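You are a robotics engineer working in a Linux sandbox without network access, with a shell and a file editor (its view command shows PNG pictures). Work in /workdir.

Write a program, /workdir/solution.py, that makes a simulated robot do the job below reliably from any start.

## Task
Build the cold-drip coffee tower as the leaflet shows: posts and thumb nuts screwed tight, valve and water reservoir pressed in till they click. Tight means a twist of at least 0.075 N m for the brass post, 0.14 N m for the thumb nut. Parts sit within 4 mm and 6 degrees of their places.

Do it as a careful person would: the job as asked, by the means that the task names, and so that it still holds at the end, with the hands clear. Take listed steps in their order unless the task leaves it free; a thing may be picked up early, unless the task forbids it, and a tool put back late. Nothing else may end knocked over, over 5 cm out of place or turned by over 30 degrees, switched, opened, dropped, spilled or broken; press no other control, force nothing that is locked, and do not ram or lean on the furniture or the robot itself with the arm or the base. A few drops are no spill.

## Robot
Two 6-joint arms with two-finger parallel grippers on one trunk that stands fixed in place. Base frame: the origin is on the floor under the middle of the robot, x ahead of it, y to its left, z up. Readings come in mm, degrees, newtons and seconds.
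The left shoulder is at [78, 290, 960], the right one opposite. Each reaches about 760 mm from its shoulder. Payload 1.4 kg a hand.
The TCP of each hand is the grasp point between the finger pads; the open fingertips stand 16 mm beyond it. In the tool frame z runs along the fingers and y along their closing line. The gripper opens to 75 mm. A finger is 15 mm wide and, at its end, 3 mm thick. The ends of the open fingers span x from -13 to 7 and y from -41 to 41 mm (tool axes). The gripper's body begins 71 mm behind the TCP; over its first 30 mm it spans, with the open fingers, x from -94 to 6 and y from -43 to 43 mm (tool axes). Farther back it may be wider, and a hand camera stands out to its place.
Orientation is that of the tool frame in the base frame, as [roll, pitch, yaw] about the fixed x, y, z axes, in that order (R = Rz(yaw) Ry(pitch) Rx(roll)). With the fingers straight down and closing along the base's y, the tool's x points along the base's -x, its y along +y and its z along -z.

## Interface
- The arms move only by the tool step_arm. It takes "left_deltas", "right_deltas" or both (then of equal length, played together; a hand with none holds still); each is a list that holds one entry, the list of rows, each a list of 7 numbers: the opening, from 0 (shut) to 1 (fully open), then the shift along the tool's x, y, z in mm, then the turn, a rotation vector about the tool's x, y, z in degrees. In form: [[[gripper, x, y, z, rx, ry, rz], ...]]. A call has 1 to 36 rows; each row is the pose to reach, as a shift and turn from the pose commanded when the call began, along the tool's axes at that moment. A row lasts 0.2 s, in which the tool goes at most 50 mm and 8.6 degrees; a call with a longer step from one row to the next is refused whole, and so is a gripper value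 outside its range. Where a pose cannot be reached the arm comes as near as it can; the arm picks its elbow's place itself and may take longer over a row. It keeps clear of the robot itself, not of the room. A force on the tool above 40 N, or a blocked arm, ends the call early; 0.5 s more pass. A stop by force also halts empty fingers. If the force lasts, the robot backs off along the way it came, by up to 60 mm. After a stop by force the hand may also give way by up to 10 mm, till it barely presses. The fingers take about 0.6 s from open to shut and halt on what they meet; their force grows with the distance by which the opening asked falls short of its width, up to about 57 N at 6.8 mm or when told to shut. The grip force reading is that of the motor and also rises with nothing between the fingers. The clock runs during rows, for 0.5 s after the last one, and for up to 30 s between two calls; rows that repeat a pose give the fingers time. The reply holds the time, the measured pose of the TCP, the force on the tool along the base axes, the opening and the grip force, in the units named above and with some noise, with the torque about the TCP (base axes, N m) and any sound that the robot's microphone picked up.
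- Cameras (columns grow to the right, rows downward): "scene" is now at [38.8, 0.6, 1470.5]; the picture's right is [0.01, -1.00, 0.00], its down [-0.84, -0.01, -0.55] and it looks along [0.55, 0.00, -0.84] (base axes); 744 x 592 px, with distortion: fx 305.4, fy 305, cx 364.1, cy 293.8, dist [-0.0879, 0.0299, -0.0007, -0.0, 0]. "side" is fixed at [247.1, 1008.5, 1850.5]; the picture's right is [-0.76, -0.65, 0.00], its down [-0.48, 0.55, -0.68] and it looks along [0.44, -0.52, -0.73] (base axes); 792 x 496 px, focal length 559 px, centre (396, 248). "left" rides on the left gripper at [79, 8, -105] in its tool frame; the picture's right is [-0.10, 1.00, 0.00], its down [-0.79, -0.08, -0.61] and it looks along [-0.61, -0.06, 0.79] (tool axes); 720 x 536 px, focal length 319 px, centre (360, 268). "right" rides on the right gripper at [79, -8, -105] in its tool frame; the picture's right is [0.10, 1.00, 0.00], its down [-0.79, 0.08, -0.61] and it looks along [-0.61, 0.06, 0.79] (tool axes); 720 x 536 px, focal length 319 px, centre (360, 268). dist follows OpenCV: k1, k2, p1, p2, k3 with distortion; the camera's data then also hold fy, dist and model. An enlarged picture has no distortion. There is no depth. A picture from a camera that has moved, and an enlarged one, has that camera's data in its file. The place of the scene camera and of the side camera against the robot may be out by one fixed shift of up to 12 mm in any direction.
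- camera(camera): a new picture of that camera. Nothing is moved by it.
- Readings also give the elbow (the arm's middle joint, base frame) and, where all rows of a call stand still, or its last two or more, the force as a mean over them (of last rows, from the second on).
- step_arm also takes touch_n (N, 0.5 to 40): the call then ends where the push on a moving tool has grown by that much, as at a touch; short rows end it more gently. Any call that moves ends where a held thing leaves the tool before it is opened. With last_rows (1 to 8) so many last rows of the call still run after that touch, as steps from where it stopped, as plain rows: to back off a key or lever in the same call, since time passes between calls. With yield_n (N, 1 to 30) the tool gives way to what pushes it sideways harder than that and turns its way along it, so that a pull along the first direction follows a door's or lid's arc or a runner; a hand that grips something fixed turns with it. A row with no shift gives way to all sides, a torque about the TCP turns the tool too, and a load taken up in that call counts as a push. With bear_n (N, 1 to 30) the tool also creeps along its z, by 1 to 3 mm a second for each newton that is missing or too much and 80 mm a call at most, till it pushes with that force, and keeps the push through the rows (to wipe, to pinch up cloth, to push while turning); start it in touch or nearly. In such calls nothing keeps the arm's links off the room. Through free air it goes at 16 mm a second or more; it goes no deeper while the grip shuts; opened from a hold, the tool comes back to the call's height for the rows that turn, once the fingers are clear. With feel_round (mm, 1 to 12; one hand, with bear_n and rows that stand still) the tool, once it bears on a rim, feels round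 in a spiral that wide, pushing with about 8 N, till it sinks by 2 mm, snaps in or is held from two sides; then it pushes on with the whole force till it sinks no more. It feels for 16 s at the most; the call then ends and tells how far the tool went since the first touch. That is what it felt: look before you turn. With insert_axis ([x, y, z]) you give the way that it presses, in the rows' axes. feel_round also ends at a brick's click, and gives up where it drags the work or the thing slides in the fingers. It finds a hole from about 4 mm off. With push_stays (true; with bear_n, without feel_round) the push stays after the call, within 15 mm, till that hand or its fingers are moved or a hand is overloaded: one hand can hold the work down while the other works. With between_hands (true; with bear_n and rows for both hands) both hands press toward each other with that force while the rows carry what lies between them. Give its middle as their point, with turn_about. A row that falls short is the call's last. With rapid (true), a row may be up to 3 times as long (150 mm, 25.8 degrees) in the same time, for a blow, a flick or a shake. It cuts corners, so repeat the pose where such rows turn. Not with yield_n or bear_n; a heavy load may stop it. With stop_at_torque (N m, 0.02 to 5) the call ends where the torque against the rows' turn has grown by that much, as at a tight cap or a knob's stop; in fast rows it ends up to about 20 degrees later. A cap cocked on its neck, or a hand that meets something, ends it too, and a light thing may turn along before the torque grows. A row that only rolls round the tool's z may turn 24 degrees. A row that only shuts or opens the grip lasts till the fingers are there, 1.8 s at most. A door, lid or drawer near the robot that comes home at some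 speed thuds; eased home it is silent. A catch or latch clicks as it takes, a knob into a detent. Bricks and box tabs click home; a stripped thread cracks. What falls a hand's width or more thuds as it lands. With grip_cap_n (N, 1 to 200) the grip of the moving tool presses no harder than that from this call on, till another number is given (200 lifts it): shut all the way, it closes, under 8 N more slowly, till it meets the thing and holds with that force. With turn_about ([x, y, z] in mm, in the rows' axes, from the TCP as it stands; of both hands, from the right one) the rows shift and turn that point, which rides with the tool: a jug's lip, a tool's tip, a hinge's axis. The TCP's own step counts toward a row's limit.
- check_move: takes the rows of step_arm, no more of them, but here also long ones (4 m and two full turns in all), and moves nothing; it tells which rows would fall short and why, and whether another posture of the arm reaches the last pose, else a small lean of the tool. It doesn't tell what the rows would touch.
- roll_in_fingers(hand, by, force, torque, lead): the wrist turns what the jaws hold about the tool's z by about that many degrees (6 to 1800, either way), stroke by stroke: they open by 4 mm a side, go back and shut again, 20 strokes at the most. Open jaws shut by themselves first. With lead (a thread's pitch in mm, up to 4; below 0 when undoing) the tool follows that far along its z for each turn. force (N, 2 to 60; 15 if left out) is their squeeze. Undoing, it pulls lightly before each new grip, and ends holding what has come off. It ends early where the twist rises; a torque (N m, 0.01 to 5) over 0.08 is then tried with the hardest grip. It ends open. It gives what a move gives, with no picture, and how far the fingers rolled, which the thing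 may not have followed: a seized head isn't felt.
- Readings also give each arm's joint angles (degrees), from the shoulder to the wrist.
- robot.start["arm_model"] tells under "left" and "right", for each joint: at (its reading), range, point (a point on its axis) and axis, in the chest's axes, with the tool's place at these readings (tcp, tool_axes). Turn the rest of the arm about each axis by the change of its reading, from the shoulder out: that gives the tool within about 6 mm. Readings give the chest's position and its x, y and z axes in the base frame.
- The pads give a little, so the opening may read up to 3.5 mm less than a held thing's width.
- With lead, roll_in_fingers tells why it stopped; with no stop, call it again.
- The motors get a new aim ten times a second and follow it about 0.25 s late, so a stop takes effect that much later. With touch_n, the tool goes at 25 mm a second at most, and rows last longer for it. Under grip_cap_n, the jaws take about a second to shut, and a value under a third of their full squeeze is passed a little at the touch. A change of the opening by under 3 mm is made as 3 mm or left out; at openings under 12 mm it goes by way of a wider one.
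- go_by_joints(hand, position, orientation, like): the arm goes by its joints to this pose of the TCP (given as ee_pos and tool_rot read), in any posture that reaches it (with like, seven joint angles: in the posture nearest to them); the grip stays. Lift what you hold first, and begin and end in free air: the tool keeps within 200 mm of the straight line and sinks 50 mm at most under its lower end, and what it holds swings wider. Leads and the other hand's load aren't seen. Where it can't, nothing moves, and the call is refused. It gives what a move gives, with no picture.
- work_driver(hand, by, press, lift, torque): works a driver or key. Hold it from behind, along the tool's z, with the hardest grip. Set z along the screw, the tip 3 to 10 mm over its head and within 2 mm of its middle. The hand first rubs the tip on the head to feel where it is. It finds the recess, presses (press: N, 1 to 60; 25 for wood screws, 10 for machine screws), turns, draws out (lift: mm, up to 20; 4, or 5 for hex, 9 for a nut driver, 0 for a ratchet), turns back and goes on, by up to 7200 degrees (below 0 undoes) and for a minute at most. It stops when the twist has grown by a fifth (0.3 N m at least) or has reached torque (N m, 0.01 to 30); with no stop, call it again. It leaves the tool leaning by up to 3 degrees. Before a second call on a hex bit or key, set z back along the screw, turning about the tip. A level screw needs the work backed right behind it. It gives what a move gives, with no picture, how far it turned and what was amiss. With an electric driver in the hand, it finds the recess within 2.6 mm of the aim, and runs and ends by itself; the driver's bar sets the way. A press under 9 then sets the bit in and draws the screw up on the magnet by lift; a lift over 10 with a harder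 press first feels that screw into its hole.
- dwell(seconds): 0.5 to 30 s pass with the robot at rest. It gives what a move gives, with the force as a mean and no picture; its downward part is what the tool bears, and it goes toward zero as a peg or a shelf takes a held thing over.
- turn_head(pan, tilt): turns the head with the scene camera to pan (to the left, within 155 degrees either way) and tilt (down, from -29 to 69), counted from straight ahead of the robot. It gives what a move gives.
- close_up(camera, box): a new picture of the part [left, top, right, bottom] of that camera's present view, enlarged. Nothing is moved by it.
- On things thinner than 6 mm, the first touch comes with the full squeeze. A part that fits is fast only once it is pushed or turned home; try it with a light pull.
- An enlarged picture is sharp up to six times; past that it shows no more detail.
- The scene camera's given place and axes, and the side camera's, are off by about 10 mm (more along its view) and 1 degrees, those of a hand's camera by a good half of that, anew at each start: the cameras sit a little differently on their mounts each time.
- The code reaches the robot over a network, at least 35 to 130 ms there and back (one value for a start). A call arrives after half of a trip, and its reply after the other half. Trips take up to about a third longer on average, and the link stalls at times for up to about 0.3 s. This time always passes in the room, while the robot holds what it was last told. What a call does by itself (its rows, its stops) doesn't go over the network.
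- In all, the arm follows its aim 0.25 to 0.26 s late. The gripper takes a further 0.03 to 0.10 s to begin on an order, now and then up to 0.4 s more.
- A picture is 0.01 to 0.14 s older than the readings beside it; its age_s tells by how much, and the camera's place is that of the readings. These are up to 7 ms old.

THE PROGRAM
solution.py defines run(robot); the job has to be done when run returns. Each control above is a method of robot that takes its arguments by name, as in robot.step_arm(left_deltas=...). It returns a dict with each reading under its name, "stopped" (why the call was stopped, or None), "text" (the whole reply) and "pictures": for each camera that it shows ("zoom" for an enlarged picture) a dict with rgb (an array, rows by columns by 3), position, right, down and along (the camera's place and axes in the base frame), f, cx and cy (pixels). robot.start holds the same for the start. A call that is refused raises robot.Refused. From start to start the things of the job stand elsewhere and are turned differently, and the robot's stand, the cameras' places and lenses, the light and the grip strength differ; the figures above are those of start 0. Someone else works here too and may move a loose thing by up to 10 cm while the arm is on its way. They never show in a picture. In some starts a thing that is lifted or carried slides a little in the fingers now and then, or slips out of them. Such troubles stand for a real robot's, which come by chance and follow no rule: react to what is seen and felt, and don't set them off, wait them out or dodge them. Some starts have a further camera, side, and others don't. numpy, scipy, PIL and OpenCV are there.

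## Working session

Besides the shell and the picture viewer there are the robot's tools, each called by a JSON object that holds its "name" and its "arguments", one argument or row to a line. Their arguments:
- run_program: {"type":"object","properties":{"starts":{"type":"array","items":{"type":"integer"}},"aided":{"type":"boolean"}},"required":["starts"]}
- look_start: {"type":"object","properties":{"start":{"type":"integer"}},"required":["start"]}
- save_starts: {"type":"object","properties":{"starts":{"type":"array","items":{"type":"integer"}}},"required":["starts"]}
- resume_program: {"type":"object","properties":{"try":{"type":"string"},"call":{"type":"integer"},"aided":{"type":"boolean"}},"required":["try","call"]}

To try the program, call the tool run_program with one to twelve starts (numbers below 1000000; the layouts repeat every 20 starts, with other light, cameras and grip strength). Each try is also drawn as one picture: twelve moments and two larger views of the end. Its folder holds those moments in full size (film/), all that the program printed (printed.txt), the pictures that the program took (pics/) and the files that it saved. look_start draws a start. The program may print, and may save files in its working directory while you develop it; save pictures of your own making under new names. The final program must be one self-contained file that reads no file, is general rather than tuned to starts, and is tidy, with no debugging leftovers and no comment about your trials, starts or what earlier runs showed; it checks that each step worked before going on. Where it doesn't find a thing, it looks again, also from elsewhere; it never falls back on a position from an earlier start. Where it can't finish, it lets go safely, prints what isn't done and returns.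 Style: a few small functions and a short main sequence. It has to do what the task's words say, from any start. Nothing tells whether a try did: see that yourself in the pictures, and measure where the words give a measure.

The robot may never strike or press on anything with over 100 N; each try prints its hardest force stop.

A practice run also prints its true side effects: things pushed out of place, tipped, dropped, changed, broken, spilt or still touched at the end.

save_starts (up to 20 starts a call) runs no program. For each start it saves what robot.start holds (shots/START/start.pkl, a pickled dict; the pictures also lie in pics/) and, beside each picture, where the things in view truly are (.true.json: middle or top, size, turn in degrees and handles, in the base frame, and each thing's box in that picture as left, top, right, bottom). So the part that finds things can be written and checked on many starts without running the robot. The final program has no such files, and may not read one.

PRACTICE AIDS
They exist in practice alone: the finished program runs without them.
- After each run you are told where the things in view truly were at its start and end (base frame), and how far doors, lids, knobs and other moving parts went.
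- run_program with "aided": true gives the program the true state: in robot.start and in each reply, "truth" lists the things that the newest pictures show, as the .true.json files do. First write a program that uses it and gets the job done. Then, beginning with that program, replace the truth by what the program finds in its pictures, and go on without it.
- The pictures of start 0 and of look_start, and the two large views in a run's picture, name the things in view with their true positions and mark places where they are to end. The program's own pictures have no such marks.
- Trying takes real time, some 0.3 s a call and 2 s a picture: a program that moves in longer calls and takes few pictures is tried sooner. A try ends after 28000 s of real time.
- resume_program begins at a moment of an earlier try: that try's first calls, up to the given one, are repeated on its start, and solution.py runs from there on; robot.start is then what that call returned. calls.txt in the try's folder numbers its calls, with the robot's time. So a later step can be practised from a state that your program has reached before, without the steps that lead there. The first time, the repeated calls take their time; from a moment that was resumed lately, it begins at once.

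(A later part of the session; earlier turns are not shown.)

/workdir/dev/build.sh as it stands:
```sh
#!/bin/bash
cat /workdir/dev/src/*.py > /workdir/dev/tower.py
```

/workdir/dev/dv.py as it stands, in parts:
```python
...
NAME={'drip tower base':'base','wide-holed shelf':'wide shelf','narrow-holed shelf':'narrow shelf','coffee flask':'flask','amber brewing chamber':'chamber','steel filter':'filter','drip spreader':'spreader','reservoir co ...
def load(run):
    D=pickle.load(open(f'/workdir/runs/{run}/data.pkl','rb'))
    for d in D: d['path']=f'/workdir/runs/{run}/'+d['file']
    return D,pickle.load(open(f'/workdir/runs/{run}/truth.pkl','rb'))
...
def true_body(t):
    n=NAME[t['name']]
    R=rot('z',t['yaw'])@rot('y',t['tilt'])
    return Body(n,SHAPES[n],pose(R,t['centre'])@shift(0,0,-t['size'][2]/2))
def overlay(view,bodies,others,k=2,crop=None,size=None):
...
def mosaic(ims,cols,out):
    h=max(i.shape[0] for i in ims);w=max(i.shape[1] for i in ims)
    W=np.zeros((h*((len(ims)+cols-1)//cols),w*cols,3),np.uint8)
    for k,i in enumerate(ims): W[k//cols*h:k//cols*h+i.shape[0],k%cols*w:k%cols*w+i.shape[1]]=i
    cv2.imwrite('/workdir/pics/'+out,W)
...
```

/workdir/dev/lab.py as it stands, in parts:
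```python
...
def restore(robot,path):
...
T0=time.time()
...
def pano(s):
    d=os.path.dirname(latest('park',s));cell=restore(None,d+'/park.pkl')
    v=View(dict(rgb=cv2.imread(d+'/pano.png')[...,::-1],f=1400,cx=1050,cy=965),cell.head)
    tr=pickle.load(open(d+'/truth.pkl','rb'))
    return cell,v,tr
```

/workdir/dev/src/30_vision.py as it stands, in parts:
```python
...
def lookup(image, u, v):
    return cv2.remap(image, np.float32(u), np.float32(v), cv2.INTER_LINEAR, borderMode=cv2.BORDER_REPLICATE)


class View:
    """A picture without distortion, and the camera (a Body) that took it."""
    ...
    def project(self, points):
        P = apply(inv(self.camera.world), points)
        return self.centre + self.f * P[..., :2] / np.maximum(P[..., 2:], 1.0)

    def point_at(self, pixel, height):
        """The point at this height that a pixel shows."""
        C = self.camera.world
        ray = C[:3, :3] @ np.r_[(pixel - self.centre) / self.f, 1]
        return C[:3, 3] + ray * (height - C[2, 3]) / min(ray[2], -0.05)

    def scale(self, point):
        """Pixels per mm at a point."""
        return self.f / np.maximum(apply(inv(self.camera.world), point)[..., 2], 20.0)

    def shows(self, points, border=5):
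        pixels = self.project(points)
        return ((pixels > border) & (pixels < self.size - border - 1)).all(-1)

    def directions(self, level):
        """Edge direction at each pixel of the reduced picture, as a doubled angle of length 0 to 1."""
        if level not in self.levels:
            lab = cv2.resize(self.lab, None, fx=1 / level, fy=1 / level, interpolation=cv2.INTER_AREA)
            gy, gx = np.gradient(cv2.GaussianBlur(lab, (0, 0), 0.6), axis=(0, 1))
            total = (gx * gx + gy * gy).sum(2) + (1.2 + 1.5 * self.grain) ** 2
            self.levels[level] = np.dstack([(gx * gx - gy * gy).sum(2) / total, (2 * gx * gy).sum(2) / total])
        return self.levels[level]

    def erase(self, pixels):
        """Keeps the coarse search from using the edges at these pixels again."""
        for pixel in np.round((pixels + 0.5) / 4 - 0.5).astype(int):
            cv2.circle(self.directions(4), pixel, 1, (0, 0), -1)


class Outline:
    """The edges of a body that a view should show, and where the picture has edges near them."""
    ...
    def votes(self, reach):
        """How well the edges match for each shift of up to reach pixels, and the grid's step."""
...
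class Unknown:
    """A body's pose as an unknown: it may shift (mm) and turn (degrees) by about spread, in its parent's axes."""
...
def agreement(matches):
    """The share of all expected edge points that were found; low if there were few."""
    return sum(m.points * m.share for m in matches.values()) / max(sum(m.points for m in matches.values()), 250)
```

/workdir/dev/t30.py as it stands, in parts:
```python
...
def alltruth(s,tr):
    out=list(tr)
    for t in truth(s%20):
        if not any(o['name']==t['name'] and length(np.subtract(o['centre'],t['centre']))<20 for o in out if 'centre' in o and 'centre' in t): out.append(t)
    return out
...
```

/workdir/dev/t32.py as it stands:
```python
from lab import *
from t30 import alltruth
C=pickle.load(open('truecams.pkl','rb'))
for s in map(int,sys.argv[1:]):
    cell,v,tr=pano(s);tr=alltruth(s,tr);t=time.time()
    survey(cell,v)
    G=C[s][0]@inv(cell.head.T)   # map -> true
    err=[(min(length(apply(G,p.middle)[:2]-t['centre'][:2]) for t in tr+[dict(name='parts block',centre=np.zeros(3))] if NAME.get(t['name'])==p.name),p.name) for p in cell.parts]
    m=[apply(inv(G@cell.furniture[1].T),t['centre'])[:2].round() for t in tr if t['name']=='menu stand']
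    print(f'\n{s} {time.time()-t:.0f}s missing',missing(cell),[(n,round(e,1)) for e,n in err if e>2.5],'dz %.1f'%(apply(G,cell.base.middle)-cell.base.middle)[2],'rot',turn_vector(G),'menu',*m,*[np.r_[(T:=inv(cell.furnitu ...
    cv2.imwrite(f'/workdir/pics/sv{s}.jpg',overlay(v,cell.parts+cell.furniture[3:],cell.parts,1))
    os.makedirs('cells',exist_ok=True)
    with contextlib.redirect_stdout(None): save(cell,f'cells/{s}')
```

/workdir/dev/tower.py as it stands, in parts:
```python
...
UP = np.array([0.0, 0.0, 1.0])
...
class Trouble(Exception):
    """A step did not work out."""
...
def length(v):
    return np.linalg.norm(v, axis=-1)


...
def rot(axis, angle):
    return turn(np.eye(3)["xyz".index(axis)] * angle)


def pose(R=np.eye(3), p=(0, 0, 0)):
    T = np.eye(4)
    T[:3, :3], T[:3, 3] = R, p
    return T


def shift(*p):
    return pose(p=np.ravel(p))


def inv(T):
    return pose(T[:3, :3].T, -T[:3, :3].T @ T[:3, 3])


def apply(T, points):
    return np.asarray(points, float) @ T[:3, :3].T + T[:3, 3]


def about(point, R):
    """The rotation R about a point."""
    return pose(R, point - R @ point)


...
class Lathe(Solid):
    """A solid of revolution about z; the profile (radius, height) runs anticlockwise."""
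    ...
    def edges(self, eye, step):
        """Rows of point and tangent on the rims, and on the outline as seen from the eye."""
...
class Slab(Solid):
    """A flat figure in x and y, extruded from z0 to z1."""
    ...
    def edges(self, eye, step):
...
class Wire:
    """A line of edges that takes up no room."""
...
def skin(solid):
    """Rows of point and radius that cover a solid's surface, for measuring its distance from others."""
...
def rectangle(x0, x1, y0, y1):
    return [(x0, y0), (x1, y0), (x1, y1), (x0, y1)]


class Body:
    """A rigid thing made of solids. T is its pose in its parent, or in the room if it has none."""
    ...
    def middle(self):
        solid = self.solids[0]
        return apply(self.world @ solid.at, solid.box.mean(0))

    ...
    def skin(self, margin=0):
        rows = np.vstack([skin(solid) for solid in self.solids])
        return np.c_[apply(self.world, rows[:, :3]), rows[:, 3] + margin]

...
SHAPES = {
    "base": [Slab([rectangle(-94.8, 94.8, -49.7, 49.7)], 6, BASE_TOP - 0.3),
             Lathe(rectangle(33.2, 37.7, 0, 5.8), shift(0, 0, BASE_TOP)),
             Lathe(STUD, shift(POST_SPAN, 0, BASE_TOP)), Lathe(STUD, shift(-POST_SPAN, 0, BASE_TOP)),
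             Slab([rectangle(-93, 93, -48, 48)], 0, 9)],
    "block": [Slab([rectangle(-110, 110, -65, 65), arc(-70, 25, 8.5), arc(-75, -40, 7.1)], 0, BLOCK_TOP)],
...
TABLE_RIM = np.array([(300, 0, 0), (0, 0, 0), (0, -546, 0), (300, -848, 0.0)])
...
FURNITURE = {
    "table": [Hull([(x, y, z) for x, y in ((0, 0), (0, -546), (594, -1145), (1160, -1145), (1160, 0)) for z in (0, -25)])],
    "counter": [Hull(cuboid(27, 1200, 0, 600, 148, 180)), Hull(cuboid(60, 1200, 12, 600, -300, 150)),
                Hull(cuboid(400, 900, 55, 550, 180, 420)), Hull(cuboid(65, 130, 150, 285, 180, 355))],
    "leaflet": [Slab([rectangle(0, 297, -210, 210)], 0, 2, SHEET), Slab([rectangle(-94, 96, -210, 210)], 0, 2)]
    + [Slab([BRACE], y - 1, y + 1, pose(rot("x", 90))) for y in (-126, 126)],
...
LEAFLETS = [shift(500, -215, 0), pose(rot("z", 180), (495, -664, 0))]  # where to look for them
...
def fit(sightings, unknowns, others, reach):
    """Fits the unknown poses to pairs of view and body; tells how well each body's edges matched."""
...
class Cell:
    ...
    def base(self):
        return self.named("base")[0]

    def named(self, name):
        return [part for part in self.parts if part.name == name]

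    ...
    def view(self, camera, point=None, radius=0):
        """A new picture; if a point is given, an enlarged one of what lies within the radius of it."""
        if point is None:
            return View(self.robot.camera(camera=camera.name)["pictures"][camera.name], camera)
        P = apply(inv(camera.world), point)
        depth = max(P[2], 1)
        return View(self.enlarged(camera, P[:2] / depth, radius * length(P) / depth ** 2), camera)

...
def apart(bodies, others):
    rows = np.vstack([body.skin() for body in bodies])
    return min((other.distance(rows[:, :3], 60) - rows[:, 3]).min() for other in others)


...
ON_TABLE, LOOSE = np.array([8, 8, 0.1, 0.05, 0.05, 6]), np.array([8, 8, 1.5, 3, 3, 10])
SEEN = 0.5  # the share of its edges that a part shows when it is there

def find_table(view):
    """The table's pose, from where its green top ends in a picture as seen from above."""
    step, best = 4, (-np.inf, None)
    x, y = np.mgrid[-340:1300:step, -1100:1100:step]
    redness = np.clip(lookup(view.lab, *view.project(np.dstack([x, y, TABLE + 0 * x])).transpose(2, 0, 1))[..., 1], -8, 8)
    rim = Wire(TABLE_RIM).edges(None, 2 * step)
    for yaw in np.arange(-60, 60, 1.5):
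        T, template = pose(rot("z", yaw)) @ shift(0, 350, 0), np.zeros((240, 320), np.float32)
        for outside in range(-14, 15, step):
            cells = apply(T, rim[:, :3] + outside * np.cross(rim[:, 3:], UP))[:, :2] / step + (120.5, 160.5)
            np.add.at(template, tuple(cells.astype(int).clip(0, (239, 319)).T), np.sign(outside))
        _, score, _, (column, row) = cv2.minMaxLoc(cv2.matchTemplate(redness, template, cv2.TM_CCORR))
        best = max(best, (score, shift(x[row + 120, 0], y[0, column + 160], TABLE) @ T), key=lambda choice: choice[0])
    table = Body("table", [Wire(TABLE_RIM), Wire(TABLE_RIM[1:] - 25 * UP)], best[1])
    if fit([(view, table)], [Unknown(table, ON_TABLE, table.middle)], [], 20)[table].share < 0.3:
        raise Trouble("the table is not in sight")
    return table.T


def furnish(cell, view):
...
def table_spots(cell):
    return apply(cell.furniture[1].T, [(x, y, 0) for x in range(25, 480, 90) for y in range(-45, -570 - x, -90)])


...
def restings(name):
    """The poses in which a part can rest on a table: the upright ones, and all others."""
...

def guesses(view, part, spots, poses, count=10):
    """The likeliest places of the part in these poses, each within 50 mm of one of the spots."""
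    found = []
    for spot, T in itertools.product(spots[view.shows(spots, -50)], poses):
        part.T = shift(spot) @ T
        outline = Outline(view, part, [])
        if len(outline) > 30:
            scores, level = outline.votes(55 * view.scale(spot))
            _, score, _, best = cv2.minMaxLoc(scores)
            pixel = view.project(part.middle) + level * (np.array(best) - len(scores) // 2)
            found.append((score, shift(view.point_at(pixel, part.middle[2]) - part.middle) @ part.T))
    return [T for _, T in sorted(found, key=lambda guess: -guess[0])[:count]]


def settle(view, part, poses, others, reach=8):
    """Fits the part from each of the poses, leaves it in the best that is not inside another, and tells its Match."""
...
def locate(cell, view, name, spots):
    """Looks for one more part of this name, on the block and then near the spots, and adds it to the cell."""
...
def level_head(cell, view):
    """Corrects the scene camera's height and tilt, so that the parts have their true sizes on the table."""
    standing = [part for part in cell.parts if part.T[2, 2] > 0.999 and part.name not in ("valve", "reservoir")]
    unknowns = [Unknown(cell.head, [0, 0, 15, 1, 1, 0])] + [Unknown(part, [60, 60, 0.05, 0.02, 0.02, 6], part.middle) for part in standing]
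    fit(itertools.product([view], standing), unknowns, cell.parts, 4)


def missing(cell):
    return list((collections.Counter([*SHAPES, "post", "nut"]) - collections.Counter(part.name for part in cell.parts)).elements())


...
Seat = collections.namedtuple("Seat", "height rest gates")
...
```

```bash
cd /workdir/dev; export OMP_NUM_THREADS=1 OPENBLAS_NUM_THREADS=1; cat > t33.py <<'E'
from lab import *
from t30 import alltruth
C=pickle.load(open('truecams.pkl','rb'));ims=[];out={}
name=sys.argv[1]
for s in range(20,40):
    cell,v,tr=pano(s);tr=alltruth(s,tr);cell.head.T=C[s][0]
    t=[t for t in tr if NAME.get(t['name'])==name][0];b=true_body(t);m=b.middle;T0=b.T.copy();R=[]
    for a in range(0,360 if t['tilt']>9 else 1,6):
        b.T=about(m,rot('z',a))@T0;o=Outline(v,b,[]);R.append((o.votes(25)[0][11:16,11:16].max(),a))
    b.T=about(m,rot('z',max(R)[1]))@T0
    mm=fit([(v,b)],[Unknown(b,[.5,.5,.3,.3,.3,5],b.middle)],[],2.5)[b];out[s]=b.T
    print(s,'%.2f %.2f'%(max(R)[0],mm.share),end='; ');ims.append(overlay(v,[b],[],2,b,300))
mosaic(ims,5,'a.jpg');pickle.dump(out,open(f'true_{name}.pkl','wb'))
E
python t33.py valve; echo; python t33.py reservoir
```

```text
20 0.76 0.72; 21 0.74 0.81; 22 0.74 0.84; 23 0.70 0.89; 24 0.77 0.68; 25 0.55 0.65; 26 0.75 0.87; 27 0.71 0.76; 28 0.65 0.76; 29 0.78 0.66; 30 0.69 0.71; 31 0.73 0.81; 32 0.71 0.73; 33 0.77 0.85; 34 0.74 0.64; 35 0.78 0.83; 36 0.68 0.84; 37 0.52 0.60; 38 0.72 0.88; 39 0.69 0.92; 
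20 0.44 0.47; 21 0.70 0.65; 22 0.40 0.49; 23 0.51 0.60; 24 0.66 0.55; 25 0.55 0.48; 26 0.76 0.77; 27 0.64 0.62; 28 0.51 0.52; 29 0.56 0.42; 30 0.61 0.51; 31 0.65 0.74; 32 0.43 0.35; 33 0.69 0.57; 34 0.61 0.65; 35 0.56 0.69; 36 0.45 0.59; 37 0.54 0.50; 38 0.71 0.59; 39 0.51 0.44; 
```

View /workdir/pics/a.jpg

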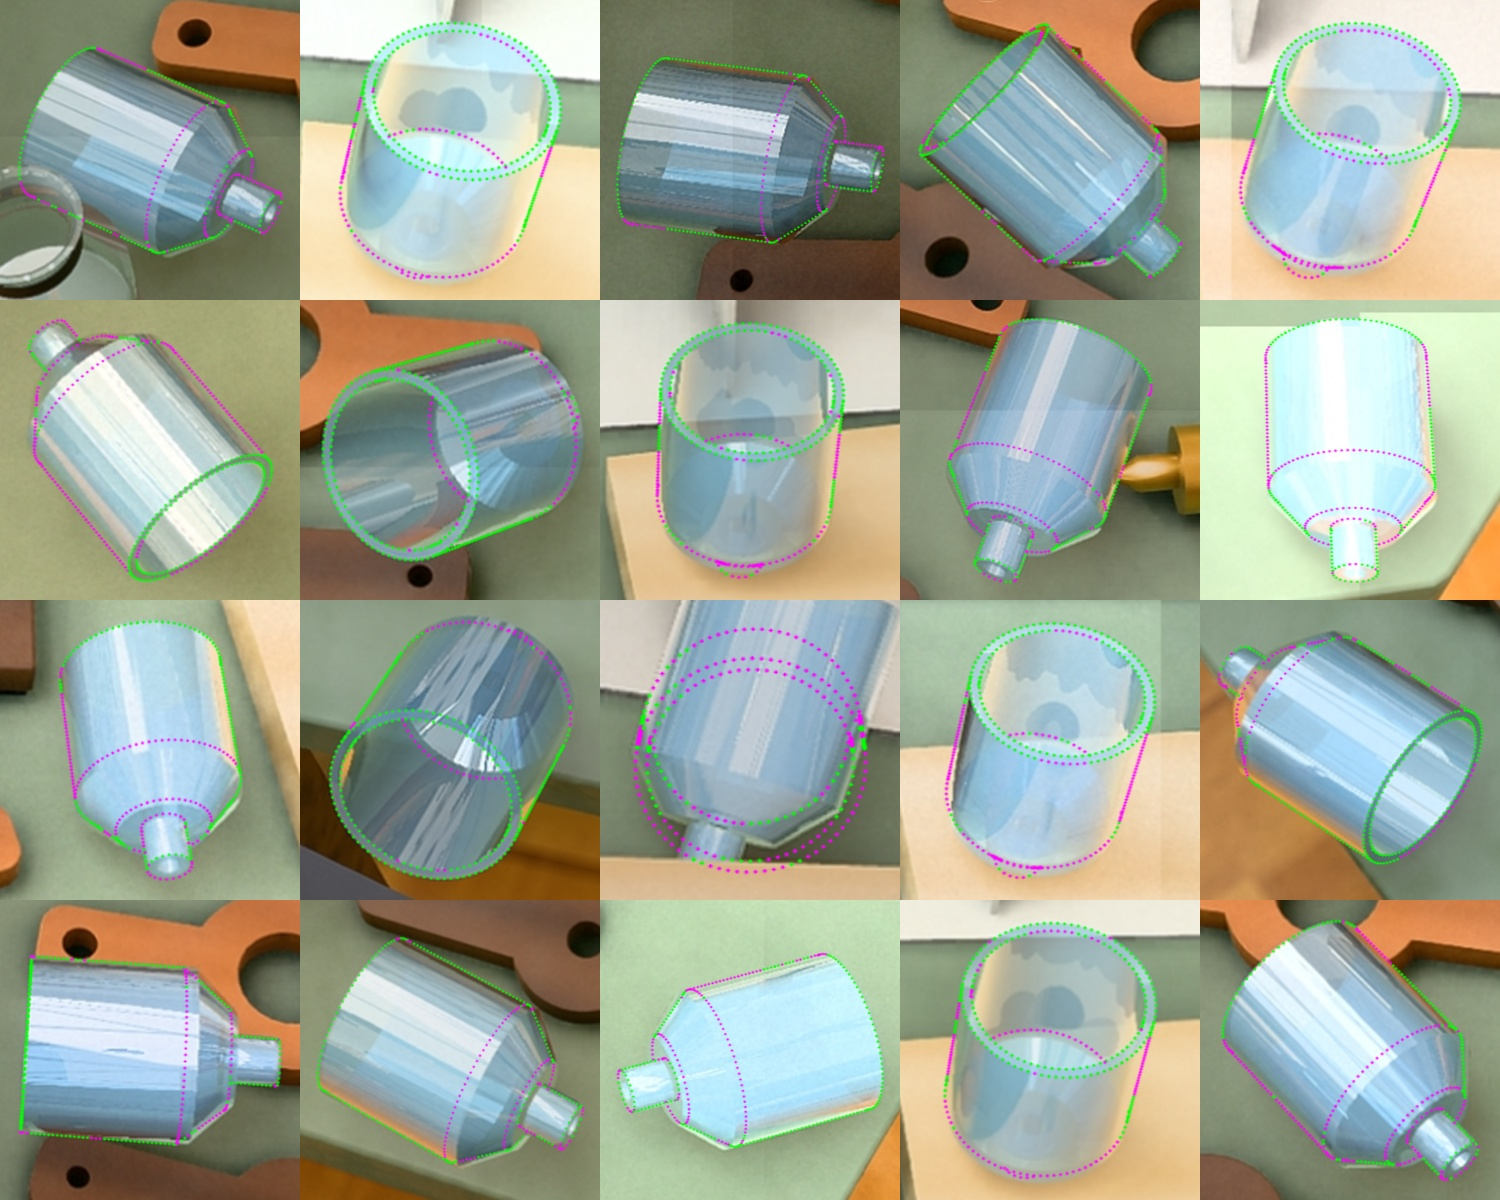

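```bash
cd /workdir/dev; export OMP_NUM_THREADS=1 OPENBLAS_NUM_THREADS=1; cat > t34.py <<'E'
from lab import *
C=pickle.load(open('truecams.pkl','rb'));name=sys.argv[1];P=pickle.load(open(f'true_{name}.pkl','rb'))
V=[]
for s in range(20,40):
    if s in(32,25,37): continue
    cell,v,tr=pano(s);cell.head.T=C[s][0];c=v.project(P[s][:3,3]).astype(int)-200;c=c.clip(0)
    V.append((View(dict(rgb=v.rgb[c[1]:c[1]+400,c[0]:c[0]+400],f=1400,cx=1050-c[0],cy=965-c[1]),cell.head),P[s]))
if name=='reservoir':
    x=np.array([7.5,16,15,30,26.5,29.]);mk=lambda x:[Lathe([(0,0),(x[0],0),(x[0],x[1]),(x[2],x[1]),(x[5],x[3]),(x[5],85),(x[4],85),(x[4],32),(0,20)])]
else:
    x=np.array([2,6.5,8,22,16.]);mk=lambda x:[Lathe([(0,0),(x[0],0),(x[1],x[2]),(x[1],x[3]),(x[4],x[3]),(x[4],48),(9.5,48),(8.2,46),(8.2,30),(0,30)])]
def score(x):
    sh=mk(x);r=[]
    for v,T in V:
        b=Body(name,sh,T.copy());r.append(fit([(v,b)],[Unknown(b,[1,1,.3,.5,.5,5],b.middle)],[],2.5)[b].share)
    return np.mean(r)
best=score(x);print(best)
for st in (1,.5,.25):
    for k in range(len(x)):
        for d in (st,-st):
            while 1:
                y=x.copy();y[k]+=d;sc=score(y)
                if sc<=best+.001: break
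                best,x=sc,y
print(name,x,best)
E
python t34.py valve > /tmp/b.txt & python t34.py reservoir; wait; cat /tmp/b.txt
cat > t35.py <<'E'
from lab import *
C=pickle.load(open('truecams.pkl','rb'));V=[]
for s in (20,23,26,29,33,34):
    cell,v,tr=pano(s);cell.head.T=C[s][0];furnish(cell,v);V.append((v,cell))
def mk(x): return [Slab([rectangle(0,x[0],-x[1],x[1])],0,2,pose(rot('y',-x[2]),(-94,0,1))),Slab([rectangle(-94,x[3],-x[1],x[1])],0,2)]+[Slab([[(-94,0),(x[4],0),(-94+x[5]/np.tan(np.radians(x[2])),x[5])]],y-1,y+1,pose(rot('x',90))) for y in (-x[6],x[6])]
def score(x):
    sh=mk(x);r=[]
    for v,cell in V:
        for f in cell.furniture[3:]:
            b=Body('l',sh,f.T.copy());r.append(fit([(v,b)],[Unknown(b,ON_TABLE,b.middle)],[],2.5)[b].share)
    return np.mean(r)
def score2(x):
    R=np.array([(300,0,0),(0,0,0),(0,-x[0],0),(300,-x[0]-x[1],0.)]);r=[]
    for v,cell in V:
        b=Body('t',[Wire(R),Wire(R[1:]-x[2]*UP)],cell.furniture[1].T.copy());r.append(fit([(v,b)],[Unknown(b,ON_TABLE,b.middle)],[],2.5)[b].share)
    return np.mean(r)
for f,x in ((score,[297,210,62,96,88,225,126.]),(score2,[546,302,25.])):
  x=np.array(x);best=f(x);print(best)
  for st in (4,1.5,.5):
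    for k in range(len(x)):
        for d in (st,-st):
            while 1:
                y=x.copy();y[k]+=d/(4 if k==2 and f is score else 1);sc=f(y)
                if sc<=best+.002: break
                best,x=sc,y
  print(x,best)
E
python t35.py
```

```text
0.6330922075666752
reservoir [ 7. 15. 16. 29. 26. 29.] 0.735044414370079
0.7963027916157949
valve [ 1.75  6.5   8.5  22.   15.75] 0.825291494353091
0.6033905682338563
[296.5 210.5  61.   93.   84.  213.  126.5] 0.6652726424271643
0.7345696783232287
[548.5 300.5  26.5] 0.8665546826920542
```

```bash
cd /workdir/dev; export OMP_NUM_THREADS=1 OPENBLAS_NUM_THREADS=1; cat > sub.py <<'E'
def sub(f,*pairs):
    import glob
    p=glob.glob(f'/workdir/dev/src/{f}*')[0] if f[0].isdigit() else '/workdir/dev/'+f;s=open(p).read()
    for a,b in zip(pairs[::2],pairs[1::2]):
        if isinstance(a,tuple):
            i=s.index(a[0]);j=s.index(a[1],i+1) if a[1] else len(s);s=s[:i]+b+s[j:]
        else:
            assert s.count(a)==1,(s.count(a),a);s=s.replace(a,b)
    open(p,'w').write(s)
    import os;os.system('/workdir/dev/build.sh')
E
python - <<'E'
from sub import sub
sub('25','(0, 0), (7.7, 0), (7.7, 17), (16.6, 17), (29, 33), (29, 85), (26, 85), (26, 35), (0, 22)','(0, 0), (7, 0), (7, 15), (16, 15), (29, 29), (29, 85), (26, 85), (26, 32), (0, 20)',
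 '(0, 0), (2, 0), (6.5, 8), (6.5, 22), (16, 22), (16, 48)','(0, 0), (1.8, 0), (6.5, 8.5), (6.5, 22), (15.8, 22), (15.8, 48)',
 '(0, -546, 0), (300, -848, 0.0)','(0, -548.5, 0), (300, -849, 0)','rot("y", -62), (-94, 0, 1)), [(-94, 0), (88, 0), (25, 225)]','rot("y", -61), (-94, 0, 1)), [(-94, 0), (84, 0), (24, 213)]',
 '(0, -546), (594','(0, -549), (594','rectangle(-94, 96, -210, 210)','rectangle(-94, 93, -210, 210)','(-70, 25, 9.5)','(-70, 25, 9)')
sub('50','(7, 15.4, 9)','(6, 14, 9)')
sub('70','Seat(225, 3, [17]), "cover": Seat(303','Seat(227, 3, [15]), "cover": Seat(305')
sub('60','''"""The table's pose, from''','''"""The table's rim, from''',
 ('    table = Body("table", [Wire','def table_spots'),'''    table = Body("table", [Wire(TABLE_RIM), Wire(TABLE_RIM[1:] - 26 * UP)], best[1])
    if level_head(view, [table], 20) < 0.3:
        raise Trouble("the table is not in sight")
    return table


def furnish(cell, view):
    table = find_table(view)
    leaflets = [Body("leaflet", FURNITURE["leaflet"]) for _ in LEAFLETS]
    for leaflet, place in zip(leaflets, LEAFLETS):
        settle(view, leaflet, [table.T @ place @ pose(rot("z", yaw)) for yaw in (-6, -3, 0, 3, 6)], [], 40)
    level_head(view, [table] + leaflets, 8)
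    cell.furniture[1:] = [Body(name, FURNITURE[name], table.T) for name in ("table", "counter")] + leaflets


''',('def level_head','def missing'),'',
 'def find_table(view):','''def level_head(view, bodies, reach):
    """Corrects the scene camera's height and tilt, so that bodies of known size and height fit its view."""
    unknowns = [Unknown(body, [60, 60, 0.05, 0.02, 0.02, 6], body.middle) for body in bodies]
    unknowns.append(Unknown(view.camera, [0, 0, 15, 0.7, 0.7, 0]))
    return agreement(fit(itertools.product([view], bodies), unknowns, bodies, reach))


def find_table(view):''',
 ('    for name in missing(cell):',''),'''    for name in missing(cell):
        locate(cell, view, name, table_spots(cell))
    before = cell.base.T
    level_head(view, [part for part in cell.parts if part.T[2, 2] > 0.999 and part.name not in ("valve", "reservoir")], 4)
    for body in cell.furniture[1:]:
        body.T = cell.base.T @ inv(before) @ body.T


''')
E
sed -i 's/round(e,1)/int(e+.5)/' t32.py
python t32.py 20 22 24 26 28 30 > /tmp/a.txt 2>&1 & python t32.py 21 23 25 27 29 32 > /tmp/b.txt 2>&1; wait; cat /tmp/a.txt /tmp/b.txt | sed -E 's/([a-z]{2})[a-z ]* 0\.([0-9]+);/\1\2/g; s/  +/ /g'
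```

```text
ba74 bl86 wi91 na88 po88 po86 fl73 ch77 fi75 sp87 nu68 nu57 va73 re46 co76 
20 67s missing ['reservoir'] [('post', 3), ('valve', 5)] dz -1.6 rot [-0.13 -0.06 0.5 ] menu [ 503. -218. -3.] [ 494. -667. 180.]
ba7 bl73 wi82 na76 po85 po84 fl62 ch79 fi75 sp89 nu65 nu64 va86 re33 co82 
22 80s missing ['reservoir'] [('post', 3), ('valve', 3)] dz -1.1 rot [-0.05 -0.07 -0.29] menu [ 94. 215.] [ 502. -214. 1.] [ 493. -667. -180.]
ba72 bl57 wi87 na84 po51 po49 fl64 ch72 fi68 sp77 nu61 nu59 va75 re65 co81 
24 134s missing ['post'] [('spreader', 3), ('valve', 8), ('reservoir', 7)] dz -1.9 rot [-0.2 0.06 1.06] menu [ 512. -224. 1.] [ 491. -667. -180.]
ba44 bl46 wi44 na56 po86 po83 fl56 ch4 fi62 sp6 nu69 nu67 va73 re39 co79 Traceback (most recent call last):
 File "/workdir/dev/t32.py", line 6, in <module>
 survey(cell,v)
 ~~~~~~^^^^^^^^
 File "/workdir/dev/tower.py", line 1298, in survey
 before = cell.base.T
 ^^^^^^^^^
 File "/workdir/dev/tower.py", line 887, in base
 return self.named("base")[0]
 ~~~~~~~~~~~~~~~~~~^^^
IndexError: list index out of range
Traceback (most recent call last):
 File "/workdir/dev/t32.py", line 6, in <module>
 survey(cell,v)
 ~~~~~~^^^^^^^^
 File "/workdir/dev/tower.py", line 1295, in survey
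 furnish(cell, view)
 ~~~~~~~^^^^^^^^^^^^
 File "/workdir/dev/tower.py", line 1221, in furnish
 table = find_table(view)
 File "/workdir/dev/tower.py", line 1216, in find_table
 raise Trouble("the table is not in sight")
tower.Trouble: the table is not in sight
```

```bash
cd /workdir/dev; export OMP_NUM_THREADS=1 OPENBLAS_NUM_THREADS=1; python - <<'E'
from sub import sub
sub('30','''        extent = length(np.ptp(body.solids[0].box, axis=0))
        rows = body.edges(eye, max(3.5 / view.scale(body.middle), 1.0 + extent / 110))''','''        self.extent = length(np.ptp(body.solids[0].box, axis=0))
        rows = body.edges(eye, max(3.5 / view.scale(body.middle), 1.0 + self.extent / 110))''',
'(outline.match_whole if reach > 2.5 else','(outline.match_whole if reach > max(2.5, outline.extent / 50) else')
sub('60',('def level_head','def find_table'),'''def level_head(view, bodies, reach, rises=(0,)):
    """Corrects the scene camera's height and tilt, so that bodies of known size and height fit its view."""
    movers, trials = [view.camera] + bodies, []
    starts, pixels = [body.T for body in movers], [view.project(body.middle) for body in bodies]
    for rise in rises:
        view.camera.T = shift(0, 0, rise) @ starts[0]
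        for body, body.T, pixel in zip(bodies, starts[1:], pixels):
            body.T = shift(view.point_at(pixel, body.middle[2]) - body.middle) @ body.T
        unknowns = [Unknown(body, [60, 60, 0.05, 0.02, 0.02, 6], body.middle) for body in bodies]
        matches = fit(itertools.product([view], bodies), unknowns + [Unknown(view.camera, [0, 0, 15, 0.5, 0.5, 0])], bodies, reach)
        trials.append((agreement(matches), [body.T for body in movers]))
    score, poses = max(trials, key=first)
    for body, T in zip(movers, poses):
        body.T = T
    return score


''','''    table = Body("table", [Wire(TABLE_RIM), Wire(TABLE_RIM[1:] - 26 * UP)], best[1])
    if level_head(view, [table], 20) < 0.3:
        raise Trouble("the table is not in sight")
    return table
''','''    return Body("table", [Wire(TABLE_RIM), Wire(TABLE_RIM[1:] - 26 * UP)], best[1])
''','key=lambda choice: choice[0]','key=first',
('    leaflets = [Body','    cell.furniture[1:] ='),'''    leaflets = [Body("leaflet", FURNITURE["leaflet"], table.T @ place) for place in LEAFLETS]
    score = level_head(view, [table] + leaflets, 24, range(-30, 31, 10))
    print("room", round(score, 2), end="; ")
    if score < 0.3:
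        raise Trouble("the table is not in sight")
''')
sub('10','def turn(vector):','''def first(row):
    return row[0]


def turn(vector):''')
E
sed -i -E 's/key=lambda (choice|plan): \1\[0\]/key=first/' src/*.py; ./build.sh
cat > sv.sh <<'E'
export OMP_NUM_THREADS=1 OPENBLAS_NUM_THREADS=1
echo $@ | xargs -n1 -P2 python t32.py 2>&1 | grep -v '^  ' | sed -E 's/([a-z]{2})[a-z ]* 0\.([0-9]+);/\1\2/g; s/  +/ /g'
E
bash sv.sh 21 22 24 26 31 32
```

```text
ro65 ba67 bl74 wi88 na89 po68 po7 fl74 ch85 fi77 sp87 nu63 nu62 va85 re76 co86 
21 67s missing [] [('post', 5), ('valve', 6), ('reservoir', 6)] dz -1.2 rot [-0.05 -0.14 1.07] menu [ 95. 216.] [ 512. -220. -2.] [ 493. -666. -180.]
ro74 ba75 bl85 wi9 na85 po83 po82 fl64 ch82 fi76 sp89 nu65 nu65 va86 re37 co82 
22 72s missing ['reservoir'] [('post', 3)] dz -1.1 rot [-0.06 -0.07 -0.29] menu [ 95. 216.] [ 505. -214. 1.] [ 494. -667. -180.]
ro65 ba71 bl72 wi88 na86 po84 po84 fl68 ch79 fi69 sp84 nu61 nu61 va75 re68 co82 
24 61s missing [] [('post', 3)] dz -1.5 rot [-0.1 -0.1 1.05] menu [ 507. -221. 2.] [ 494. -667. -180.]
ro75 ba72 bl78 wi74 na86 po88 po86 fl7 ch62 fi75 sp85 nu63 nu61 va89 re3 co81 
26 74s missing ['reservoir'] [] dz -1.3 rot [-0.15 -0.17 -0.36] menu [ 94. 216.] [ 503. -223. -1.] [ 493. -667. 180.]
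ro75 ba73 bl85 wi89 na89 po89 po88 fl68 ch81 fi77 sp87 nu66 nu65 va86 re37 co84 
31 71s missing ['reservoir'] [('block', 577)] dz -1.1 rot [-0.04 -0.11 -1.28] menu [ 95. 216.] [ 504. -224. -0.] [ 493. -667. 180.]
ro63 ba42 bl47 wi5 na52 po87 po87 fl51 ch72 fi76 sp89 nu7 nu7 va57 re41 co78 Traceback (most recent call last):
IndexError: list index out of range
```

```bash
cd /workdir/dev; export OMP_NUM_THREADS=1 OPENBLAS_NUM_THREADS=1; cat > t36.py <<'E'
from lab import *
P=pickle.load(open('true_reservoir.pkl','rb'))
for s in (26,22):
    _,v,tr=pano(s);cell=restore(None,f'cells/{s}.pkl');v.camera=cell.head
    for p in cell.parts: v.erase(Outline(v,p,[]).pixels)
    b=Body('reservoir',SHAPES['reservoir'],P[s]);print('true',b.middle,b.T[:3,2])
    for T in guesses(v,b,table_spots(cell),restings('reservoir')[1],6):
        b.T=T;o=Outline(v,b,[]);print(b.middle,b.T[:3,2],o.votes(48)[0][12:15,12:15].max().round(2),end=' ')
        print(settle(v,b,[T],[]),b.middle,apart([b],cell.parts).round(1))
E
python t36.py
```

```text
true [462.21 -28.67 771.03] [-0.5   0.62  0.6 ]
[751.04 -51.54 771.23] [-0.4   0.69  0.6 ] 0.62 Match(points=255, share=np.float64(0.3433846959037917)) [752.34 -50.31 770.78] 31.7
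[750.23 -50.23 771.22] [-0.4   0.69  0.6 ] 0.62 Match(points=259, share=np.float64(0.34090457455816986)) [751.99 -51.11 770.88] 31.6
[755.23 -12.44 771.2 ] [-0.4   0.69  0.6 ] 0.55 Match(points=278, share=np.float64(0.3514944660204256)) [762.    -9.27 770.94] 32.9
[763.5  -10.19 771.2 ] [-0.56  0.56  0.6 ] 0.54 Match(points=262, share=np.float64(0.3646858266882389)) [761.28  -8.02 770.7 ] 29.1
[761.   -12.52 771.21] [-0.4   0.69  0.6 ] 0.56 Match(points=279, share=np.float64(0.3540200583181188)) [761.95  -8.93 771.01] 33.0
[751.31 -41.69 771.22] [-0.56  0.56  0.6 ] 0.54 Match(points=265, share=np.float64(0.29727444463644015)) [753.49 -39.28 770.83] 28.1
true [346.49 121.73 767.86] [0.28 0.96 0.  ]
[692.14   3.63 771.24] [-0.4   0.69  0.6 ] 0.59 Match(points=266, share=np.float64(0.3307656652868834)) [694.56   5.53 770.88] 32.7
[692.47  -0.35 771.25] [-0.4   0.69  0.6 ] 0.61 Match(points=290, share=np.float64(0.373282693066457)) [694.27   0.06 771.14] 33.3
[696.7   41.63 771.23] [-0.56  0.56  0.6 ] 0.55 Match(points=271, share=np.float64(0.32949804748101946)) [697.04  44.15 770.88] 28.7
[696.59   8.81 771.24] [-0.56  0.56  0.6 ] 0.55 Match(points=270, share=np.float64(0.3103955689523037)) [693.52   5.78 770.84] 29.8
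[694.11  17.2  771.24] [-0.56 -0.56  0.6 ] 0.54 Match(points=277, share=np.float64(0.35885928435042247)) [695.73  16.54 770.93] 33.4
[694.44  13.22 771.25] [-0.56 -0.56  0.6 ] 0.55 Match(points=276, share=np.float64(0.32997234519976065)) [696.    15.76 771.15] 33.7
```

```bash
cd /workdir/dev; export OMP_NUM_THREADS=1 OPENBLAS_NUM_THREADS=1; cat > t37.py <<'E'
from lab import *
from t30 import alltruth
C=pickle.load(open('truecams.pkl','rb'));P={n:pickle.load(open(f'true_{n}.pkl','rb')) for n in('valve','reservoir')};R=collections.defaultdict(list)
for s in range(20,40):
    cell,v,tr=pano(s);tr=alltruth(s,tr);cell.head.T=C[s][0]
    col=lambda X:np.median(lookup(v.lab,*v.project(X).T[:,None])[0],0)
    tb=col(apply(C[s][1],[(x,y,0) for x in range(20,350,20) for y in range(-20,-520,-20)]));R['table'].append(tb)
    for t in tr:
        if t['name'] in NAME:
            b=true_body(t)
            if b.name in P: b.T=P[b.name][s]
            X=b.skin()[:,:3];R[b.name].append(col(b.middle+.85*(X-b.middle))-tb)
for n,r in R.items(): r=np.array(r);print(n,np.median(r,0).round(),r.min(0).round(),r.max(0).round())
E
python t37.py
```

```text
table [54. -8. 15.] [ 41. -11.  11.] [67. -6. 24.]
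base [-22.  19.   4.] [-29.  16.  -2.] [-14.  23.   7.]
wide shelf [ 6. 34. 26.] [-3. 29. 20.] [10. 40. 31.]
narrow shelf [-14.  20.   6.] [-20.  17.  -1.] [-8. 26.  9.]
flask [ 6.  2. -7.] [ -5.   0. -13.] [21.  5. -3.]
chamber [-10.  19.  19.] [-17.  14.  10.] [-1. 25. 29.]
filter [ 25.   9. -15.] [ 20.   8. -18.] [ 36.  10. -12.]
spreader [21. 10. -6.] [-6.  8. -9.] [33. 13. -2.]
cover [-26.  19.   6.] [-34.  18.   4.] [-20.  23.   9.]
post [-1. 23. 36.] [-7. 19. 30.] [10. 27. 43.]
nut [-30.  12.  -3.] [-35.  10.  -6.] [-22.  13.   1.]
valve [ 8. 18. 37.] [ 1.  9. 25.] [19. 27. 49.]
reservoir [ 21.   2. -24.] [  0.  -1. -31.] [ 32.   4. -17.]
block [32. 12.  7.] [25. 10.  0.] [40. 13. 13.]
```

```bash
cd /workdir/dev; export OMP_NUM_THREADS=1 OPENBLAS_NUM_THREADS=1; python - <<'E'
from sub import sub
sub('25','PEGS =','''TINTS = {"base": (-22, 19, 3), "block": (32, 12, 7), "wide shelf": (5, 34, 26), "narrow shelf": (-14, 21, 5), "post": (0, 23, 36),
         "flask": (7, 2, -8), "chamber": (-9, 19, 19), "filter": (26, 9, -15), "spreader": (20, 10, -6), "nut": (-30, 12, -3),
         "valve": (9, 18, 37), "reservoir": (19, 2, -24), "cover": (-26, 19, 6)}  # Lab colours, less the table's
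PEGS =''')
sub('30','''    def directions(self''','''    def colour(self, points):
        return np.median(lookup(self.lab, *self.project(points).T[:, None])[0], 0)

    def directions(self''')
sub('60',('def guesses','def missing'),'''def likeness(view, part, green):
    """How like the part, from 0 to 1, the colour is where the view should show it; green is the table's."""
    colour = view.colour(0.85 * part.skin()[::3, :3] + 0.15 * part.middle)
    return 1 / (1 + (max(length((colour - green - TINTS[part.name]) * (0.3, 1.3, 1)) - 8, 0) / 15) ** 2)


def guesses(view, part, spots, poses, green):
    """The likeliest places of the part in these poses, each within 55 mm of one of the spots."""
    found = []
    for spot in spots:
        here = []
        for T in poses:
            part.T = shift(spot) @ T
            outline = Outline(view, part, [])
            if len(outline) > 30:
                scores, level = outline.votes(55 * view.scale(spot))
                _, score, _, best = cv2.minMaxLoc(scores)
                pixel = view.project(part.middle) + level * (np.array(best) - len(scores) // 2)
                part.T = shift(view.point_at(pixel, part.middle[2]) - part.middle) @ part.T
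                here.append((-score * likeness(view, part, green), part.T))
        found += sorted(here, key=first)[:5]
    return [T for _, T in sorted(found, key=first)[:14]]


def settle(view, part, poses, others, green):
    """Fits the part from each of the poses, leaves it in the best that is not inside another, and tells its score."""
    best = 0, None
    for part.T in poses:
        freedom = ON_TABLE if part.T[2, 2] > 0.99 and part.name != "valve" else LOOSE
        match = fit([(view, part)], [Unknown(part, freedom, part.middle)], others, 8)[part]
        if match.points > 40 and apart([part], others) > -4:
            best = max(best, (match.share * likeness(view, part, green), part.T), key=first)
    score, part.T = best
    return score


def locate(cell, view, name, enough=SEEN):
    """Looks for one more part of this name, on the block and then all over the table, and adds it to the cell."""
    part, spots = Body(name, SHAPES[name]), table_spots(cell)
    spots = spots[view.shows(spots, -50)]
    green = view.colour(spots)
    pegs = [block.world @ shift(peg) for block in cell.named("block") for peg in PEGS.get(name, [])]
    score = settle(view, part, pegs, cell.movables, green)
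    for poses in restings(name):
        if score < enough + 0.12:
            score = settle(view, part, [part.T][:int(score > 0)] + guesses(view, part, spots, poses, green), cell.movables, green)
    print(name, round(score, 2), end="; ")
    if score > enough:
        cell.parts.append(part)
        view.erase(Outline(view, part, []).pixels)


''',('    for name in missing(cell):',''),'''    for names, enough, rises in ((missing(cell)[:4], 0.3, range(-16, 17, 8)), (missing(cell)[4:], SEEN, [0])):
        for name in names:
            locate(cell, view, name, enough)
        level_head(view, [part for part in cell.parts if part.T[2, 2] > 0.999 and part.name not in ("valve", "reservoir")], 4, rises)
    table = Body("table", TABLE_EDGES, cell.furniture[1].T)
    for body in [table] + cell.furniture[3:]:
        fit([(view, body)], [Unknown(body, ON_TABLE, body.middle)], cell.parts, 24)
    cell.furniture[1].T = cell.furniture[2].T = table.T


''','[Wire(TABLE_RIM), Wire(TABLE_RIM[1:] - 26 * UP)]','TABLE_EDGES','Wire(TABLE_RIM).edges','TABLE_EDGES[0].edges','SEEN = 0.5 ','SEEN = 0.44 ')
sub('25','TABLE_RIM = np.array([(300, 0, 0), (0, 0, 0), (0, -548.5, 0), (300, -849, 0)])','TABLE_EDGES = [Wire([(300, 0, 0), (0, 0, 0), (0, -548.5, 0), (300, -849, 0)]), Wire([(0, 0, -26), (0, -548.5, -26), (300, -849, -26)])]')
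E
sed -i "s/if e>2.5/if 2.5<e<400/" t32.py
bash sv.sh 32 21 22 26 31 20 23 25 27 28 29 30 | paste - -
```

```text
ro65 ba67 bl74 wi88 na89 po89 po96 fl75 ch82 fi77 sp87 nu63 nu62 va85 re78 co88 	21 72s missing [] [] dz -1.3 rot [-0.08 -0.08 1.07] menu [ 95. 215.] [ 508. -221. -2.] [ 494. -667. -180.]
ro74 ba75 bl85 wi9 na85 po86 po97 fl65 ch83 fi76 sp89 nu66 nu65 va86 re72 co83 	22 83s missing [] [('post', 3), ('post', 3)] dz -0.9 rot [ 0.05 -0.11 -0.29] menu [ 95. 217.] [ 505. -214. 1.] [ 496. -667. -180.]
ro63 ba42 bl44 wi5 na47 po55 po52 fl69 ch83 fi77 sp9 nu42 nu42 va77 re4 co81 	32 167s missing ['nut', 'nut', 'reservoir'] [('post', 212), ('post', 169)] dz -1.1 rot [-0.05 -0.03 -0.58] menu [ 95. 216.] [ 522. -217. -2.] [ 495. -668. -180.]
ro75 ba72 bl78 wi74 na86 po88 po86 fl71 ch62 fi75 sp85 nu64 nu62 va89 re93 co82 	26 80s missing [] [('reservoir', 3)] dz -1.4 rot [-0.16 -0.14 -0.36] menu [ 95. 216.] [ 497. -223. -1.] [ 494. -667. 180.]
ro75 ba73 bl85 wi89 na89 po87 po87 fl67 ch8 fi77 sp86 nu66 nu66 va85 re82 co85 	31 81s missing [] [('valve', 3)] dz -1.1 rot [-0.08 -0.08 -1.28] menu [ 96. 216.] [ 507. -224. -0.] [ 494. -667. -180.]
ro75 ba7 bl8 wi88 na87 po88 po87 fl74 ch79 fi75 sp87 nu68 nu58 va73 re74 co77 	20 72s missing [] [('valve', 3), ('reservoir', 3)] dz -1.5 rot [-0.13 -0.08 0.5 ] menu [ 492. -217. -3.] [ 494. -667. 180.]
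ro68 ba69 bl87 wi84 na84 po87 po87 fl68 ch77 fi76 sp89 nu56 nu53 va89 re73 co78 	23 84s missing [] [] dz -1.2 rot [-0.16 -0.05 0.03] menu [ 511. -219. 1.] [ 495. -668. -180.]
ro75 ba72 bl78 wi89 na87 po87 po86 fl66 ch76 fi73 sp83 nu63 nu63 va72 re46 co84 	25 81s missing [] [] dz -1.3 rot [-0.12 -0.12 0.63] menu [ 96. 216.] [ 499. -228. -3.] [ 494. -667. -180.]
ro72 ba71 bl75 wi89 na88 po84 po9 fl66 ch72 fi75 sp88 nu63 nu63 va72 re78 co83 	27 71s missing [] [('post', 3), ('reservoir', 3)] dz -1.3 rot [-0.02 -0.03 0.54] menu [ 96. 216.] [ 508. -212. -0.] [ 494. -667. -180.]
ro74 ba71 bl8 wi89 na91 po89 po97 fl68 ch79 fi74 sp91 nu65 nu64 va81 re73 co82 	28 77s missing [] [] dz -1.3 rot [-0.06 -0.07 0.63] menu [ 95. 216.] [ 518. -219. -1.] [ 494. -667. -180.]
ro71 ba7 bl7 wi88 na88 po85 po84 fl71 ch79 fi74 sp85 nu61 nu6 va57 re58 co84 	29 70s missing [] [('post', 3), ('chamber', 3), ('valve', 4)] dz -1.6 rot [-0.12 -0.03 0.9 ] menu [ 94. 217.] [ 521. -223. -1.] [ 494. -667. -180.]
ro69 ba74 bl81 wi9 na9 po87 po86 fl72 ch74 fi72 sp86 nu6 nu6 va75 re5 co85 	30 76s missing [] [('post', 3), ('reservoir', 4)] dz -1.6 rot [-0.07 -0. 0.21] menu [ 95. 216.] [ 516. -225. 1.] [ 494. -668. -180.]
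```

```bash
cd /workdir/dev; python - <<'E'
import cv2,numpy as np
a=cv2.imread('../pics/sv32.jpg')[230:1150,750:1850];b=cv2.imread('../pics/sv27.jpg')[230:1150,130:1000]
cv2.imwrite('../pics/a.jpg',cv2.resize(np.hstack([a,b]),None,fx=.8,fy=.8,interpolation=cv2.INTER_AREA))
E
```

```text
(no output)
```

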